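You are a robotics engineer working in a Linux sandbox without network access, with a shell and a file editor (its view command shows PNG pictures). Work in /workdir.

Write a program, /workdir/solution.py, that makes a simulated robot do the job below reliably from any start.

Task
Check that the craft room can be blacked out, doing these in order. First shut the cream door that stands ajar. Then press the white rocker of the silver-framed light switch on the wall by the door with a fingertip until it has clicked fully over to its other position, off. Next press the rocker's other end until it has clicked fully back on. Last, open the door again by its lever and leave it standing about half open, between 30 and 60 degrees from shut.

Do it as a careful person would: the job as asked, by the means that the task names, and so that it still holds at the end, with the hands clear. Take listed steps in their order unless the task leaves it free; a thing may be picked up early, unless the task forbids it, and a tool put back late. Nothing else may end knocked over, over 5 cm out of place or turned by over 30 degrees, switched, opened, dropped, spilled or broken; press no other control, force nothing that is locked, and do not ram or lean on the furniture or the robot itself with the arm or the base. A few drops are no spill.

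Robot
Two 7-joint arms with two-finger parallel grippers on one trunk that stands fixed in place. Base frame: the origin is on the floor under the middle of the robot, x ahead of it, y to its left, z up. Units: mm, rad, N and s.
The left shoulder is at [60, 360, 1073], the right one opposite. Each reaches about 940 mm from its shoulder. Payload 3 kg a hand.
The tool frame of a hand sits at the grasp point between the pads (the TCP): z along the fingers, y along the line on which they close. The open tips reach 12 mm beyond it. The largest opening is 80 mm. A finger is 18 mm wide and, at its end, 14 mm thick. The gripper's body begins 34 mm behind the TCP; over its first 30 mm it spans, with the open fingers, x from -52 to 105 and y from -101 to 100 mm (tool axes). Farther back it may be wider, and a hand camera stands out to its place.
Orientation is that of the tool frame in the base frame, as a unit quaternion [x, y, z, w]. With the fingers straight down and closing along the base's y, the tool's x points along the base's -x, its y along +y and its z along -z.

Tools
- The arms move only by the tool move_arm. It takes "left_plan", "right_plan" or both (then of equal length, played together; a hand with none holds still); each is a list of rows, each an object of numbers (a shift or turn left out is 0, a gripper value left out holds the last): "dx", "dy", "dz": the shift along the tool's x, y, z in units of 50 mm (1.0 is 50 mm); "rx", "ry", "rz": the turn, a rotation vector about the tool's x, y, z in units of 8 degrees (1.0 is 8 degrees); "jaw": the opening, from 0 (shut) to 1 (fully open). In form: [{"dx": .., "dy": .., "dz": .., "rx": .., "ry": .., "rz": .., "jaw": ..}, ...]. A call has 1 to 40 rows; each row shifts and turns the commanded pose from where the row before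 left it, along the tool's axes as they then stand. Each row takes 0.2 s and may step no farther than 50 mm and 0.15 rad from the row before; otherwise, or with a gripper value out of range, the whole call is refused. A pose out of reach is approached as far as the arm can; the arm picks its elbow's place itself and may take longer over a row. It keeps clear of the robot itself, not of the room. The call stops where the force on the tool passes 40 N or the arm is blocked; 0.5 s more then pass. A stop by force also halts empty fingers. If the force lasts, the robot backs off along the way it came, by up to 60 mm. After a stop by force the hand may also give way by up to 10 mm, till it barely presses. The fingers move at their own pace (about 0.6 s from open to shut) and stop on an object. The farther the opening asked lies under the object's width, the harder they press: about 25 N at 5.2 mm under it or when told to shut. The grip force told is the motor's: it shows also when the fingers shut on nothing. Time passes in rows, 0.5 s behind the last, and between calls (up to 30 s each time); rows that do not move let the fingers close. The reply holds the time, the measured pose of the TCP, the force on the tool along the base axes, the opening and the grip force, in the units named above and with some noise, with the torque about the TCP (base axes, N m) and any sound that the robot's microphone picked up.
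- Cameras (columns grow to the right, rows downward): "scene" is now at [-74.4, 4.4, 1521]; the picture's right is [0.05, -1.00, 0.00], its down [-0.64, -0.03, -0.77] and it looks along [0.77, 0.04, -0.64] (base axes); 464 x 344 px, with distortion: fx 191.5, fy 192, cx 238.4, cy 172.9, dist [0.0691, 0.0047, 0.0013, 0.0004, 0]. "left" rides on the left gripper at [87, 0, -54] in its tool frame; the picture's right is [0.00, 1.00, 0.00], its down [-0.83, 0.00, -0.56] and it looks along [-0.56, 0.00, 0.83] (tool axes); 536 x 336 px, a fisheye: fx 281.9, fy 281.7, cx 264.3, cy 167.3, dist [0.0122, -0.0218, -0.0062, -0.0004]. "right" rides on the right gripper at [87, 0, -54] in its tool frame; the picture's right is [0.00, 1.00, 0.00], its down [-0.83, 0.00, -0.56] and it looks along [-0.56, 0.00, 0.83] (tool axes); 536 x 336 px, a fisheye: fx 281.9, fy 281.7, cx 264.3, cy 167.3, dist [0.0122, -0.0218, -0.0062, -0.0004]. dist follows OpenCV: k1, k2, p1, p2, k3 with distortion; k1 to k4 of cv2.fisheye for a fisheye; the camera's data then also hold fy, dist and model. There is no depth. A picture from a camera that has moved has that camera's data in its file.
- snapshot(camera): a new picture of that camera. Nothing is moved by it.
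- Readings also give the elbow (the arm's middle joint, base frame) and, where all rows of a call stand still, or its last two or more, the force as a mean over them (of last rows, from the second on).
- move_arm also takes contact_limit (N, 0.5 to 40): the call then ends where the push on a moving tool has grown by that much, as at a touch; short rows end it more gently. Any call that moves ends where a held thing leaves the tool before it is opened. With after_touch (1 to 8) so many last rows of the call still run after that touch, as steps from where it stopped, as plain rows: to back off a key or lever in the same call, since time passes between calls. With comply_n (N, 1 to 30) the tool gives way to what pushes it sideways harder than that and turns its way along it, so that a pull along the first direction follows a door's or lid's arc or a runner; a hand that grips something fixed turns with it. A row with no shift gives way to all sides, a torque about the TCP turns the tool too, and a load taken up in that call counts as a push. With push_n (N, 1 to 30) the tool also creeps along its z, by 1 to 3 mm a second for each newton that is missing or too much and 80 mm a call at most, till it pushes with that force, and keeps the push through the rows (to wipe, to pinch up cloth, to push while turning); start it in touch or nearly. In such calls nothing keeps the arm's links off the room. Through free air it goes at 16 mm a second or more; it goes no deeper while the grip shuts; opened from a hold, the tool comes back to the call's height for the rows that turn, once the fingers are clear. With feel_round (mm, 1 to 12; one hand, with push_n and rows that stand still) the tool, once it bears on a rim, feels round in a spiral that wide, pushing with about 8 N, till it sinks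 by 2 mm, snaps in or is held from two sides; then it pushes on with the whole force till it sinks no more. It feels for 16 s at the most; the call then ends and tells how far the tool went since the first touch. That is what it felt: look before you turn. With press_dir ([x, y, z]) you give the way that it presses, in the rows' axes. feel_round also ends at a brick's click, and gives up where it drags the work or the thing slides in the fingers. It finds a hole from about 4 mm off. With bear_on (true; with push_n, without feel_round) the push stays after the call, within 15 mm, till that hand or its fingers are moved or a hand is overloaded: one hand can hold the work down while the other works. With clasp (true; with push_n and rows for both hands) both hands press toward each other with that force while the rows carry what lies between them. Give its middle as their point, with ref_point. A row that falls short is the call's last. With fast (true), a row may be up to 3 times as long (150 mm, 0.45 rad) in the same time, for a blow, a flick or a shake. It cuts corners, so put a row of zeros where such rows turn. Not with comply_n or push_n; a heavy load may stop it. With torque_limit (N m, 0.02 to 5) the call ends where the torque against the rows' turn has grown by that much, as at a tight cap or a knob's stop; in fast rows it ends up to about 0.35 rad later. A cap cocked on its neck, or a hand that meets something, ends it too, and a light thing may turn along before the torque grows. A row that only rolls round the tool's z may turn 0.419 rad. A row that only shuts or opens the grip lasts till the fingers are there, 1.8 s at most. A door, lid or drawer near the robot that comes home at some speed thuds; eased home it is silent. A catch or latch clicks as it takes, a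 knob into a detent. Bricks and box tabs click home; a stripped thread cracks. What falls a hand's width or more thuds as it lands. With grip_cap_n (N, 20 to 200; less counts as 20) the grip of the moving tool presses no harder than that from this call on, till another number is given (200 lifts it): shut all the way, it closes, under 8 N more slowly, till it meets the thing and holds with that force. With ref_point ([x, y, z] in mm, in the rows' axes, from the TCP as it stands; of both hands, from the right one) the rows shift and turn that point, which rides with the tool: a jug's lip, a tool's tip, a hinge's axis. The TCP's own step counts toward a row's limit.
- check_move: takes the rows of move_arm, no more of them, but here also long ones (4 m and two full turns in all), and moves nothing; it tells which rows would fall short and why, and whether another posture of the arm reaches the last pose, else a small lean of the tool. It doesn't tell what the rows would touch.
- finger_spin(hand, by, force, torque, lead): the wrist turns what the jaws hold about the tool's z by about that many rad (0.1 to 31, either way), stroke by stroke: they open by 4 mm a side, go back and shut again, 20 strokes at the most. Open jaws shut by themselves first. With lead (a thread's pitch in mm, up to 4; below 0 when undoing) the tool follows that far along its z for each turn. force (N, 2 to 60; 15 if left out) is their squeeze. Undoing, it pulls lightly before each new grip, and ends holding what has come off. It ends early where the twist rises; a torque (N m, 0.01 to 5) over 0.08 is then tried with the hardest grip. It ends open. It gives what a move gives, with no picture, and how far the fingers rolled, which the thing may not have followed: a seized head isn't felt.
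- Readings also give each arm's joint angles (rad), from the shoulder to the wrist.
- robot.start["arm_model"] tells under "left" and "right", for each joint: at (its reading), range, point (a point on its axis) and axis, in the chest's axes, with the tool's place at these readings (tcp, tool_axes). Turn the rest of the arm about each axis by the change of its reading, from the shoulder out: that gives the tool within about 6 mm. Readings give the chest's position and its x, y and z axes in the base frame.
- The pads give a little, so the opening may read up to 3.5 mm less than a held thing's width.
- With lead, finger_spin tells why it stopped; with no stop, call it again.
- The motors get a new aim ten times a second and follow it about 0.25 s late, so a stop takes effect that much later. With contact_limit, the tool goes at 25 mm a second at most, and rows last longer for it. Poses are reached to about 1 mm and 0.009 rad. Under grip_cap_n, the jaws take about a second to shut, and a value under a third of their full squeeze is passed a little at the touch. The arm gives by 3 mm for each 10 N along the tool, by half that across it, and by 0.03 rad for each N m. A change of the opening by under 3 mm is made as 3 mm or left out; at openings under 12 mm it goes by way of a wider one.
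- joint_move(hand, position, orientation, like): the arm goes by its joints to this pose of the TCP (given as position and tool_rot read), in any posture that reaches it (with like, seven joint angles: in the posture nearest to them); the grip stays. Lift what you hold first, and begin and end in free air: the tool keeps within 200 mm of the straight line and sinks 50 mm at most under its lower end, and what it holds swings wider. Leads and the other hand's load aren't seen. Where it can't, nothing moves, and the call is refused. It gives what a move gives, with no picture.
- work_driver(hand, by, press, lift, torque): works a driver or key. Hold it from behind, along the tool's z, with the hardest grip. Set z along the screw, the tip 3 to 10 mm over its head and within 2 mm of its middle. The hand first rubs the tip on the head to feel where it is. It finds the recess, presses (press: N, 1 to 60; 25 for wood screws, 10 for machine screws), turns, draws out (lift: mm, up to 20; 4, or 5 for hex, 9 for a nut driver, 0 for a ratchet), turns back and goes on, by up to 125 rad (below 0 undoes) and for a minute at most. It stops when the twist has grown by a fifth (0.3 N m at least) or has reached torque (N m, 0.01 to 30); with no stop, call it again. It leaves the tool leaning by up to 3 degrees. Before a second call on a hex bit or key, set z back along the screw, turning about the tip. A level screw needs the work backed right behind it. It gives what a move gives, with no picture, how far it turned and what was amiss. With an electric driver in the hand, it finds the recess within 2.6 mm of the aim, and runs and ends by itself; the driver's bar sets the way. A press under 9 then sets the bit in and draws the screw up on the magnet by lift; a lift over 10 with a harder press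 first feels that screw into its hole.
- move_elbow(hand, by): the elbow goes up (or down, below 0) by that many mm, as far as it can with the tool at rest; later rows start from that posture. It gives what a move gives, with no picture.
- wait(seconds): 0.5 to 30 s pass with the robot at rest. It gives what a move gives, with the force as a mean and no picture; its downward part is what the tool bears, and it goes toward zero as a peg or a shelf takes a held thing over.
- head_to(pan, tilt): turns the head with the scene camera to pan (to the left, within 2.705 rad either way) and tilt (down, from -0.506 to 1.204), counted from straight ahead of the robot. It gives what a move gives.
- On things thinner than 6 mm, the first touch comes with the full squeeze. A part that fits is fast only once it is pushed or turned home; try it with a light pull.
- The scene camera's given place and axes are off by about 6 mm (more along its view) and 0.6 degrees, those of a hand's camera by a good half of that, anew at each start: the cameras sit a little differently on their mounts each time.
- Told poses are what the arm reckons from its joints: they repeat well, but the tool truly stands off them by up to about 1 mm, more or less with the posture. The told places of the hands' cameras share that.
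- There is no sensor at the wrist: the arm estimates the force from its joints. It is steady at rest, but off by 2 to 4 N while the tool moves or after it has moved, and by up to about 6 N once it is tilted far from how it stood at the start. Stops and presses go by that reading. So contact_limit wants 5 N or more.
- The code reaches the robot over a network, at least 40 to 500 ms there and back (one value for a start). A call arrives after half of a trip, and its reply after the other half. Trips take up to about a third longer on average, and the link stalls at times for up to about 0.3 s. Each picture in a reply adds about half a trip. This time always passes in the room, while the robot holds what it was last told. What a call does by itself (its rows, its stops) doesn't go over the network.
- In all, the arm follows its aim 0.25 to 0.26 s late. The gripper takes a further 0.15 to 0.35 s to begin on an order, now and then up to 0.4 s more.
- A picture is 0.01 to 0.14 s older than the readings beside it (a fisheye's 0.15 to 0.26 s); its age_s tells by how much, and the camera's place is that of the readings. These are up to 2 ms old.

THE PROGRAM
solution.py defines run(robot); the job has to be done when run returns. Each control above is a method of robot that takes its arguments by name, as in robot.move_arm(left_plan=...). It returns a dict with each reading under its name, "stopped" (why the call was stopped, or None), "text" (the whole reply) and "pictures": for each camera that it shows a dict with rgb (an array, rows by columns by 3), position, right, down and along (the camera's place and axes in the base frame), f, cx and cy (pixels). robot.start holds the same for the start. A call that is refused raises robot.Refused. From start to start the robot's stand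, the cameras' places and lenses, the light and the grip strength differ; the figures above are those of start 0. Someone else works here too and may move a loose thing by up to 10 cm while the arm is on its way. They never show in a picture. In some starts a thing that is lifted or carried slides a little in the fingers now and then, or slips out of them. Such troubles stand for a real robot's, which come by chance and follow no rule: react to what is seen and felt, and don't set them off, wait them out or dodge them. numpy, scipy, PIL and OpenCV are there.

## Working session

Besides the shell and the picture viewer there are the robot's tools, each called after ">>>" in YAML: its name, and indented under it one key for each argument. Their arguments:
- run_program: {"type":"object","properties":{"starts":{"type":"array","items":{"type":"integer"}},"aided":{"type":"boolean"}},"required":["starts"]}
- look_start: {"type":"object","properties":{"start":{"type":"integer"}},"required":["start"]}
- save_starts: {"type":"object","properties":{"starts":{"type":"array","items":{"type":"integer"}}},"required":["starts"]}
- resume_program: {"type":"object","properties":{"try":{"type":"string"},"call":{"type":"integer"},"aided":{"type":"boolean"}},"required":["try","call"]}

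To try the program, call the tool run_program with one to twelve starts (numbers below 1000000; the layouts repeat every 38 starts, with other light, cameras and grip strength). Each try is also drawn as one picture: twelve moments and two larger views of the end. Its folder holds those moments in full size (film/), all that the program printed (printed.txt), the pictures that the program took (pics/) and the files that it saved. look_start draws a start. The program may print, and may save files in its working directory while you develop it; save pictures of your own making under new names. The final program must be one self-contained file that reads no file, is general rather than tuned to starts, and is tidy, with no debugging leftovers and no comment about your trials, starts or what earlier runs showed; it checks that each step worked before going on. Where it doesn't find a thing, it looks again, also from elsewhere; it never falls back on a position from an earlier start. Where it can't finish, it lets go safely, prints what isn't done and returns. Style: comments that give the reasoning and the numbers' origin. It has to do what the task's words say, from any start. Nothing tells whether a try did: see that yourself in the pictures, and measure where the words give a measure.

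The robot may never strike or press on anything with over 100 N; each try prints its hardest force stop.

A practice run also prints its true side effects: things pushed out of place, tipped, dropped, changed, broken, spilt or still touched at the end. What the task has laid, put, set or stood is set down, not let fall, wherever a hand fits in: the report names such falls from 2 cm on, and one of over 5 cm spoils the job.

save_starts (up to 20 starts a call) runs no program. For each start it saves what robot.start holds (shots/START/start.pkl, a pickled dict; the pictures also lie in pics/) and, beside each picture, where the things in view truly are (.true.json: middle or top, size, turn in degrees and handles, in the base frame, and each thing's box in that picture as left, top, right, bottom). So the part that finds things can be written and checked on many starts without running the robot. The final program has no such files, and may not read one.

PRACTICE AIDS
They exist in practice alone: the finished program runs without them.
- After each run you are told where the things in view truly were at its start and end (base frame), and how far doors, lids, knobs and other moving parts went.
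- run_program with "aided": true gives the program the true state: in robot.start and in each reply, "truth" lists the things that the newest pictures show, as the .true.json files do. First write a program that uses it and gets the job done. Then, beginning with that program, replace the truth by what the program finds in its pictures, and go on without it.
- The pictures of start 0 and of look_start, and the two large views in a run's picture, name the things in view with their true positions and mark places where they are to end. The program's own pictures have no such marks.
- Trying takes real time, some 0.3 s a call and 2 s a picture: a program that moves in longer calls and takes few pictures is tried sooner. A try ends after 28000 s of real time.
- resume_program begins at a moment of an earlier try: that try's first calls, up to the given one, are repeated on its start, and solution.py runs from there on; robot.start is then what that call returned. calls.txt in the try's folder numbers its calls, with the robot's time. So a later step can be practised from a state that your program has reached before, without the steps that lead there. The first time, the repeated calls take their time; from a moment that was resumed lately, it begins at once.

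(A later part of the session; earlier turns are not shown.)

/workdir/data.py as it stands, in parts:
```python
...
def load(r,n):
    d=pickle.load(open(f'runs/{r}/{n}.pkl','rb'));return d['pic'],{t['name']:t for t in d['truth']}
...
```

View /workdir/pics/a.png

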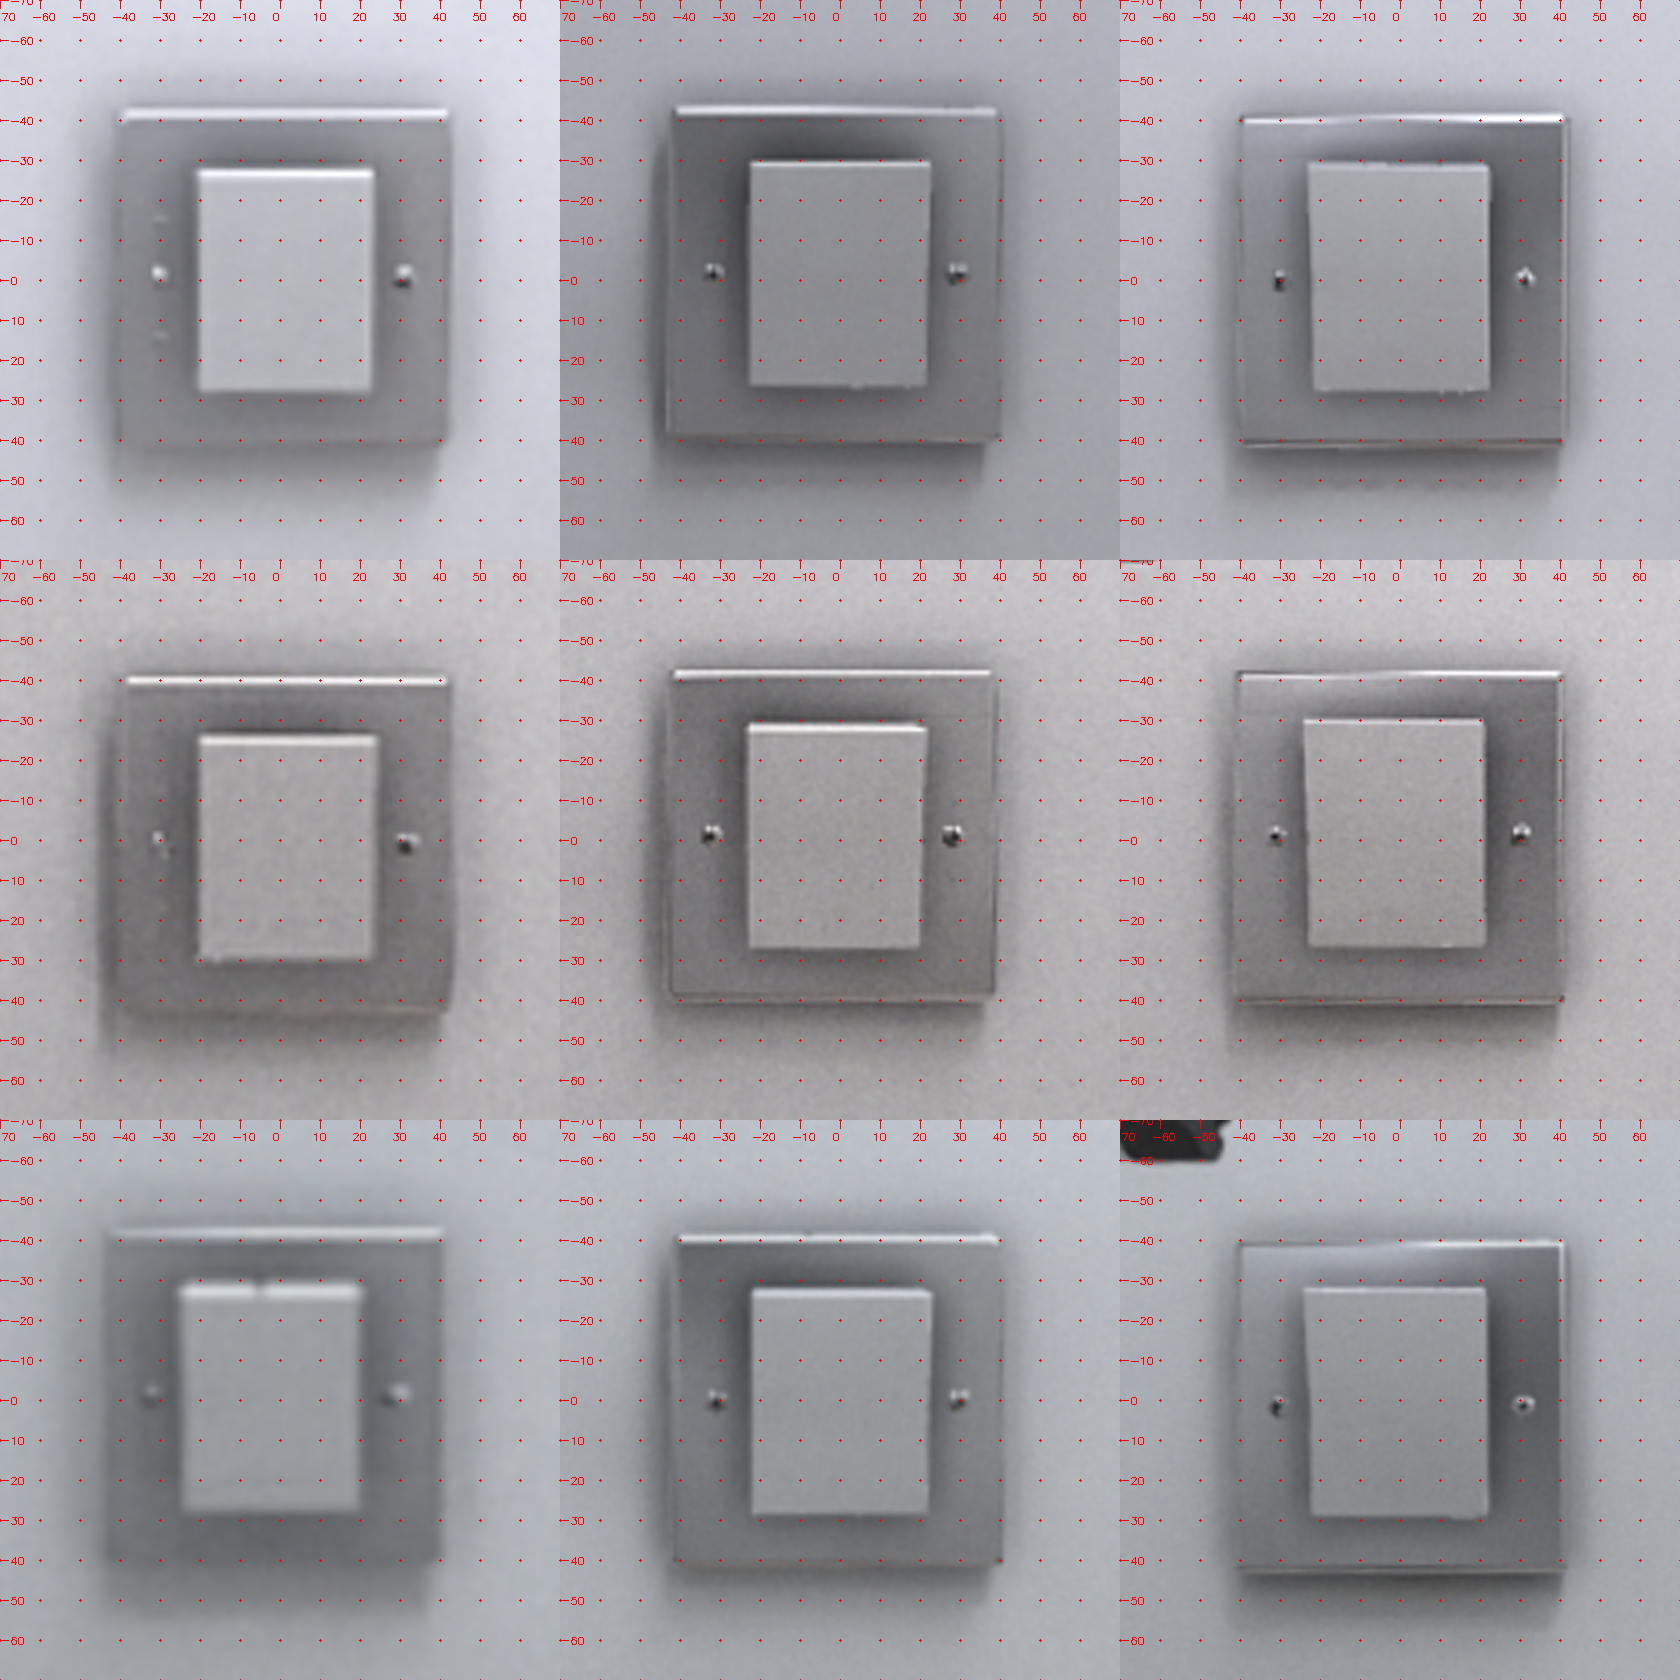

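```bash
cd /workdir && cut -c1-520 runs/009_start6/printed.txt | sed -n 1,40p; python3 -c "
import pickle,numpy as np
np.set_printoptions(precision=2,suppress=True,linewidth=200)
S=[pickle.load(open(f'shots/{s}/start.pkl','rb')) for s in range(38)]
print([k for k in S[0]])
for k in ('left_position','right_position','left_tool_rot','right_tool_rot','head pan, tilt'):
    A=np.array([s[k] for s in S]);print(k,A.min(0),A.max(0))
"; grep -h -i "heard\|stopped" runs/006_start0/printed.txt | cut -c1-420 | tail -12
```

```text
l t 1.2 p [ 380.5  218.3 1263.5] err [ 0.5 -0.1 -0.8] 0.003 F [1.2, -1.1, -0.4] T [0.09, 0.08, -0.02] open 80.1 q [ 0.25 -0.64  0.11  2.17  0.07  1.6   0.34] [] [15.0, 7.0, -0.0]
joint left t 5.0 [59.9, 840.2, 1300.4] [-1.51, -0.209, -0.051, 1.712, -0.012, 1.641, 0.005] [1.3, 0.1, 0.2] None []
r t 7.5 p [ 399.9 -360.3 1279.8] err [-0.1 -0.3 -0.2] 0.002 F [0.2, 0.8, 1.3] T [0.08, 0.18, -0.09] open 80.1 q [ 0.11 -0.65 -0.07  2.14 -0.04  1.65  0.05] [] [15.0, 7.0]
joint right t 11.4 [369.5, 20.4, 1149.6] [0.841, -0.262, 0.4, 2.445, -1.412, 1.285, 0.565] [0.5, 1.4, -0.6] None []
r t 12.7 p [ 429.5   61.4 1154.8] err [ 0.3 -0.7 -0. ] 0.008 F [-1.0, 0.2, -0.8] T [0.02, -0.24, -0.41] open 80.1 q [ 0.79 -0.03  0.37  2.13 -1.28  1.35  0.46] [] [15.0, 7.0, -0.0]
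r t 14.2 p [ 391.6    3.8 1047.2] err [ 0.2 -0.1  0.7] 0.005 F [-1.1, -0.2, 0.1] T [0.15, -0.07, -0.42] open 80.1 q [ 0.76 -0.16  0.37  2.62 -1.79  1.12  0.96] [] [15.0, 7.0, -0.0]
r t 15.7 p [424.7  94.2 961.5] err [-0.7 -0.  -0.3] 0.006 F [-1.2, 0.2, -0.4] T [0.31, -0.21, -0.58] open 80.1 q [ 0.9   0.54  0.4   2.06 -1.66  1.75  0.99] [] [15.0, 7.0, -0.0]
r t 18.4 p [ 523.8    6.2 1170.2] err [ 0.1 -0.5  0.2] 0.003 F [-2.1, 1.0, -0.6] T [0.21, -0.19, -0.54] open 0.0 q [ 0.62 -0.11  0.26  2.29 -1.8   1.03  0.65] [] [15.0, 7.0, -0.0]
r t 28.3 p [ 719.6  -26.6 1169.7] err [-44.2   1.3  -0.3] 0.003 F [-3.3, 0.8, -0.8] T [0.12, -0.36, -0.48] open 0.0 q [ 0.46  0.26  0.12  1.82 -2.01  0.78  0.63] ["stopped in row 4 (right hand): the force on the tool changed by as much as was asked; the commanded pose now lies on the row's line, as far along as the tool got"] [1.4, 7.0, -0.0]
r t 34.7 p [ 737.6  -26.5 1169.3] err [-17.    0.1  -0.4] 0.010 F [-5.5, 0.1, -2.1] T [0.15, -0.22, -0.47] open 0.0 q [ 0.45  0.3   0.12  1.76 -2.02  0.76  0.63] ['heard: click', "stopped in row 29 (right hand): the force on the tool changed by as much as was asked; the commanded pose now lies on the row's line, as far along as the tool got"] [-0.0, 7.0, -0.0]
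r t 36.2 p [ 620.7  -28.5 1171.4] err [ 2.  -0.5  1.4] 0.009 F [-0.7, 0.5, -1.1] T [0.09, -0.22, -0.49] open 0.0 q [ 0.51  0.02  0.17  2.12 -1.94  0.89  0.66] [] [-0.0, 7.0, -0.0]
r t 38.8 p [ 598.3   12.6 1156.8] err [ 0.8 -0.4  1.9] 0.011 F [0.2, -0.1, 0.0] T [0.15, -0.15, -0.31] open 80.1 q [ 0.53  0.04  0.2   2.06 -1.61  0.77  0.37] [] [-0.0, 7.0, -0.0]
r t 40.3 p [ 579.8  -59.9 1048.5] err [-0.4 -0.6  2.6] 0.007 F [-1.7, 0.2, -0.9] T [0.38, -0.19, -0.43] open 80.1 q [ 0.45  0.01  0.13  2.37 -2.65  0.69  1.28] [] [-0.0, 7.0, -0.0]
r t 41.8 p [602.7  32.7 967.8] err [-0.2 -1.2  2. ] 0.011 F [-0.5, -0.3, -0.4] T [0.12, -0.39, -0.53] open 80.1 q [ 0.62  0.47  0.23  2.09 -2.17  1.29  1.03] [] [-0.0, 7.0, -0.0]
r t 45.7 p [ 421.5  -49.7 1203.6] err [1.5 0.3 3.6] 0.015 F [-1.2, 0.8, -1.1] T [0.06, -0.17, -0.52] open 80.1 q [ 0.7  -0.54  0.21  2.53 -1.34  0.85  0.24] [] [-0.0, 7.0, -0.0]
joint right t 48.3 [469.8, -329.8, 1250.5] [-0.016, -0.923, 0.096, 2.85, 0.012, 0.141, 0.073] [-0.8, 0.5, -1.2] None []
r t 49.8 p [ 601.4 -323.5 1207.8] err [-0.1 -0.8 -0.7] 0.005 F [-1.5, 0.8, -0.3] T [0.1, -0.19, -0.34] open 80.1 q [-0.17 -0.38  0.23  2.59 -0.01 -0.14  0.1 ] [] [-0.0, 7.0, -0.0]
r t 50.9 p [ 624.5 -377.8 1184.8] err [-0.2  0.2 -1.1] 0.007 F [-1.0, -0.1, 0.3] T [0.25, -0.13, -0.24] open 80.1 q [ 0.12 -0.26 -0.17  2.55 -0.09 -0.22  0.02] [] [-0.0, 7.0, -0.0]
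r t 53.3 p [ 470.9 -329.5 1249.4] err [ 0.9  0.5 -0.6] 0.006 F [-0.8, 0.6, -0.5] T [0.06, -0.21, -0.3] open 80.1 q [-0.01 -0.92  0.08  2.85 -0.04  0.15  0.11] [] [-0.0, 7.0]
joint right t 58.0 [491.7, -19.3, 1076.4] [0.559, -0.18, 0.161, 2.485, -2.421, 0.583, 1.154] [-1.2, 0.0, -0.1] None []
r t 59.9 p [ 671.1   40.5 1028.7] err [ 0.6 -0.7  0.1] 0.002 F [-2.1, 1.7, -0.3] T [0.08, -0.2, -0.53] open 56.0 q [ 0.53  0.39  0.07  1.87 -2.56  0.51  1.18] [] [-0.0, 7.0, -0.0]
r t 62.1 p [ 704.1   52.3 1020. ] err [-0.4 -0.3  0.5] 0.002 F [-1.0, 0.1, -1.3] T [0.05, -0.24, -0.42] open 56.0 q [ 0.52  0.5   0.07  1.73 -2.56  0.47  1.15] [] [-0.0, 7.0, -0.0]
16.1 [-1.2, 0.8, -4.1] 36.1
r t 67.2 p [703.2  36.5 973.1] err [-1.3  6.9  9.5] 0.012 F [0.0, 12.8, 9.0] T [0.29, 0.18, -0.43] open 15.7 q [ 0.7   0.55 -0.13  1.74 -2.02  0.51  0.08] [] [0.1, 7.0, 35.5]
r t 69.6 p [669.5  39.3 972.6] err [-0.4  6.5  9. ] 0.012 F [1.9, 14.1, 8.5] T [0.05, -0.05, -0.6] open 15.7 q [ 0.74  0.49 -0.12  1.85 -1.96  0.6   0.09] [] [3.0, 7.0, 35.8]
r t 74.2 p [ 671.8   55.5 1018.3] err [ 0.7 -0.3 -1.2] 0.018 F [-2.3, -1.4, -8.8] T [-0.17, -0.31, -0.36] open 16.1 q [ 0.6   0.43  0.02  1.84 -2.43  0.54  1.09] ['heard: thud'] [2.9, 7.0, -0.0]
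r t 78.8 p [ 458.6  119.5 1018.5] err [ 0.4 -0.9 -1. ] 0.019 F [0.5, 5.6, 0.3] T [0.17, -0.31, -0.42] open 16.1 q [ 0.91  0.27  0.23  2.14 -1.71  1.19  0.87] [] [22.9, 7.0, -0.0]
r t 82.4 p [ 412.9  123.1 1029.2] err [ 0.2 -0.8 -1.9] 0.007 F [-0.6, 2.1, 0.1] T [0.29, -0.1, -0.72] open 56.0 q [ 0.95  0.21  0.28  2.19 -1.64  1.25  0.88] [] [22.9, 7.0, -0.0]
r t 84.0 p [ 310.5   60.1 1119.3] err [ 0.5 -0.9 -3. ] 0.006 F [-0.6, 0.0, -0.9] T [0.29, -0.21, -0.41] open 56.0 q [ 1.03 -0.18  0.38  2.42 -1.34  1.34  0.72] [] [22.9, 7.0, -0.0]
r t 87.4 p [ 399.8   36.3 1022.6] err [ 0.  -1.4 -2.6] 0.002 F [-1.2, 1.1, -1.9] T [0.26, -0.3, -0.49] open 56.0 q [ 0.84 -0.11  0.19  2.63 -2.31  0.94  1.28] [] [22.9, 7.0, -0.0]
r t 89.6 p [ 433.6   50.8 1017.1] err [-0.2 -0.4 -2.6] 0.002 F [-1.4, 0.3, -2.2] T [0.22, -0.29, -0.36] open 56.0 q [ 0.81 -0.01  0.16  2.53 -2.37  0.93  1.29] [] [22.9, 7.0, -0.0]
18.5 [-1.1, 0.4, 4.9] 36.3
r t 95.3 p [ 260.1  171.4 1020.6] err [-0.   0.3  0.9] 0.079 F [1.2, 2.9, -0.5] T [0.03, -0.63, -0.83] open 17.5 q [ 1.13  0.28  0.46  2.21 -1.63  1.54  0.97] [] [40.0, 7.0, -0.0]
r t 98.5 p [ 199.   164.1 1029.3] err [-0.  -2.1  0.3] 0.013 F [-0.9, 0.6, -0.4] T [0.22, -0.16, -0.59] open 55.6 q [ 1.18  0.22  0.53  2.24 -1.51  1.56  1.02] [] [39.9, 7.0, -0.0]
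r t 101.4 p [ 302.7 -132.4 1147.6] err [ 2.7 -2.4 -2.4] 0.019 F [-0.4, 0.6, 0.6] T [-0.03, 0.04, -0.19] open 55.6 q [ 1.25 -0.96 -0.25  2.72 -0.64  1.19 -0.3 ] [] [39.9, 7.0, -0.0]
['stopped', 'text', 'clock', 'left_position', 'left_tool_rot', 'left_force', 'left_ft_torque', 'left_opening', 'left_finger_force', 'left_joint angles', 'left_elbow', 'right_position', 'right_tool_rot', 'right_force', 'right_ft_torque', 'right_opening', 'right_finger_force', 'right_joint angles', 'right_elbow', 'chest position', 'chest axes', 'head pan, tilt', 'pictures', 'arm_model']
left_position [ 445.8  156.4 1246.8] [ 601.4  351.8 1347.2]
right_position [ 436.7 -341.7 1247.5] [ 636.2 -126.4 1351.7]
left_tool_rot [-0.  1. -0. -0.] [0. 1. 0. 0.]
right_tool_rot [-0.  1. -0. -0.] [0. 1. 0. 0.]
head pan, tilt [-0.15  0.53] [0.21 0.86]
r t 26.2 p [ 719.5  -26.9 1173.1] err [-46.4  -0.7   1.9] 0.008 F [-5.5, -3.4, -0.9] T [0.02, -0.56, 0.26] open 0.0 q [ 0.46  0.25  0.11  1.83 -2.03  0.76  0.64] ["stopped in row 3 (right hand): the force on the tool changed by as much as was asked; the commanded pose now lies on the row's line, as far along as the tool got"] [1.5, 7.0, -0.0]
r t 32.9 p [ 737.7  -26.2 1172.9] err [-16.8   0.7  -0.2] 0.012 F [-7.2, -3.7, -0.2] T [-0.12, -0.6, 0.26] open 0.0 q [ 0.45  0.3   0.1   1.76 -2.05  0.74  0.64] ['heard: click, thud', "stopped in row 29 (right hand): the force on the tool changed by as much as was asked; the commanded pose now lies on the row's line, as far along as the tool got"] [-0.0, 7.0, -0.0]
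r t 53.3 p [ 719.5 -349.5 1158.3] err [ 0.5  0.5 -0.7] 0.004 F [-3.0, -1.8, -1.4] T [0.07, -0.73, 0.24] open 0.0 q [-0.52  0.08  0.65  2.23  0.58 -0.26 -0.54] ['heard: click'] [-0.0, -7.0, -0.0]
r t 78.3 p [ 720.6 -349.2 1122.5] err [ 0.6  0.8 -0.5] 0.005 F [-3.8, -3.0, -1.3] T [0.02, -0.62, 0.39] open 0.0 q [-0.49  0.15  0.62  2.27  0.44 -0.35 -0.43] ['heard: click'] [-0.0, 7.0, -0.0]
```

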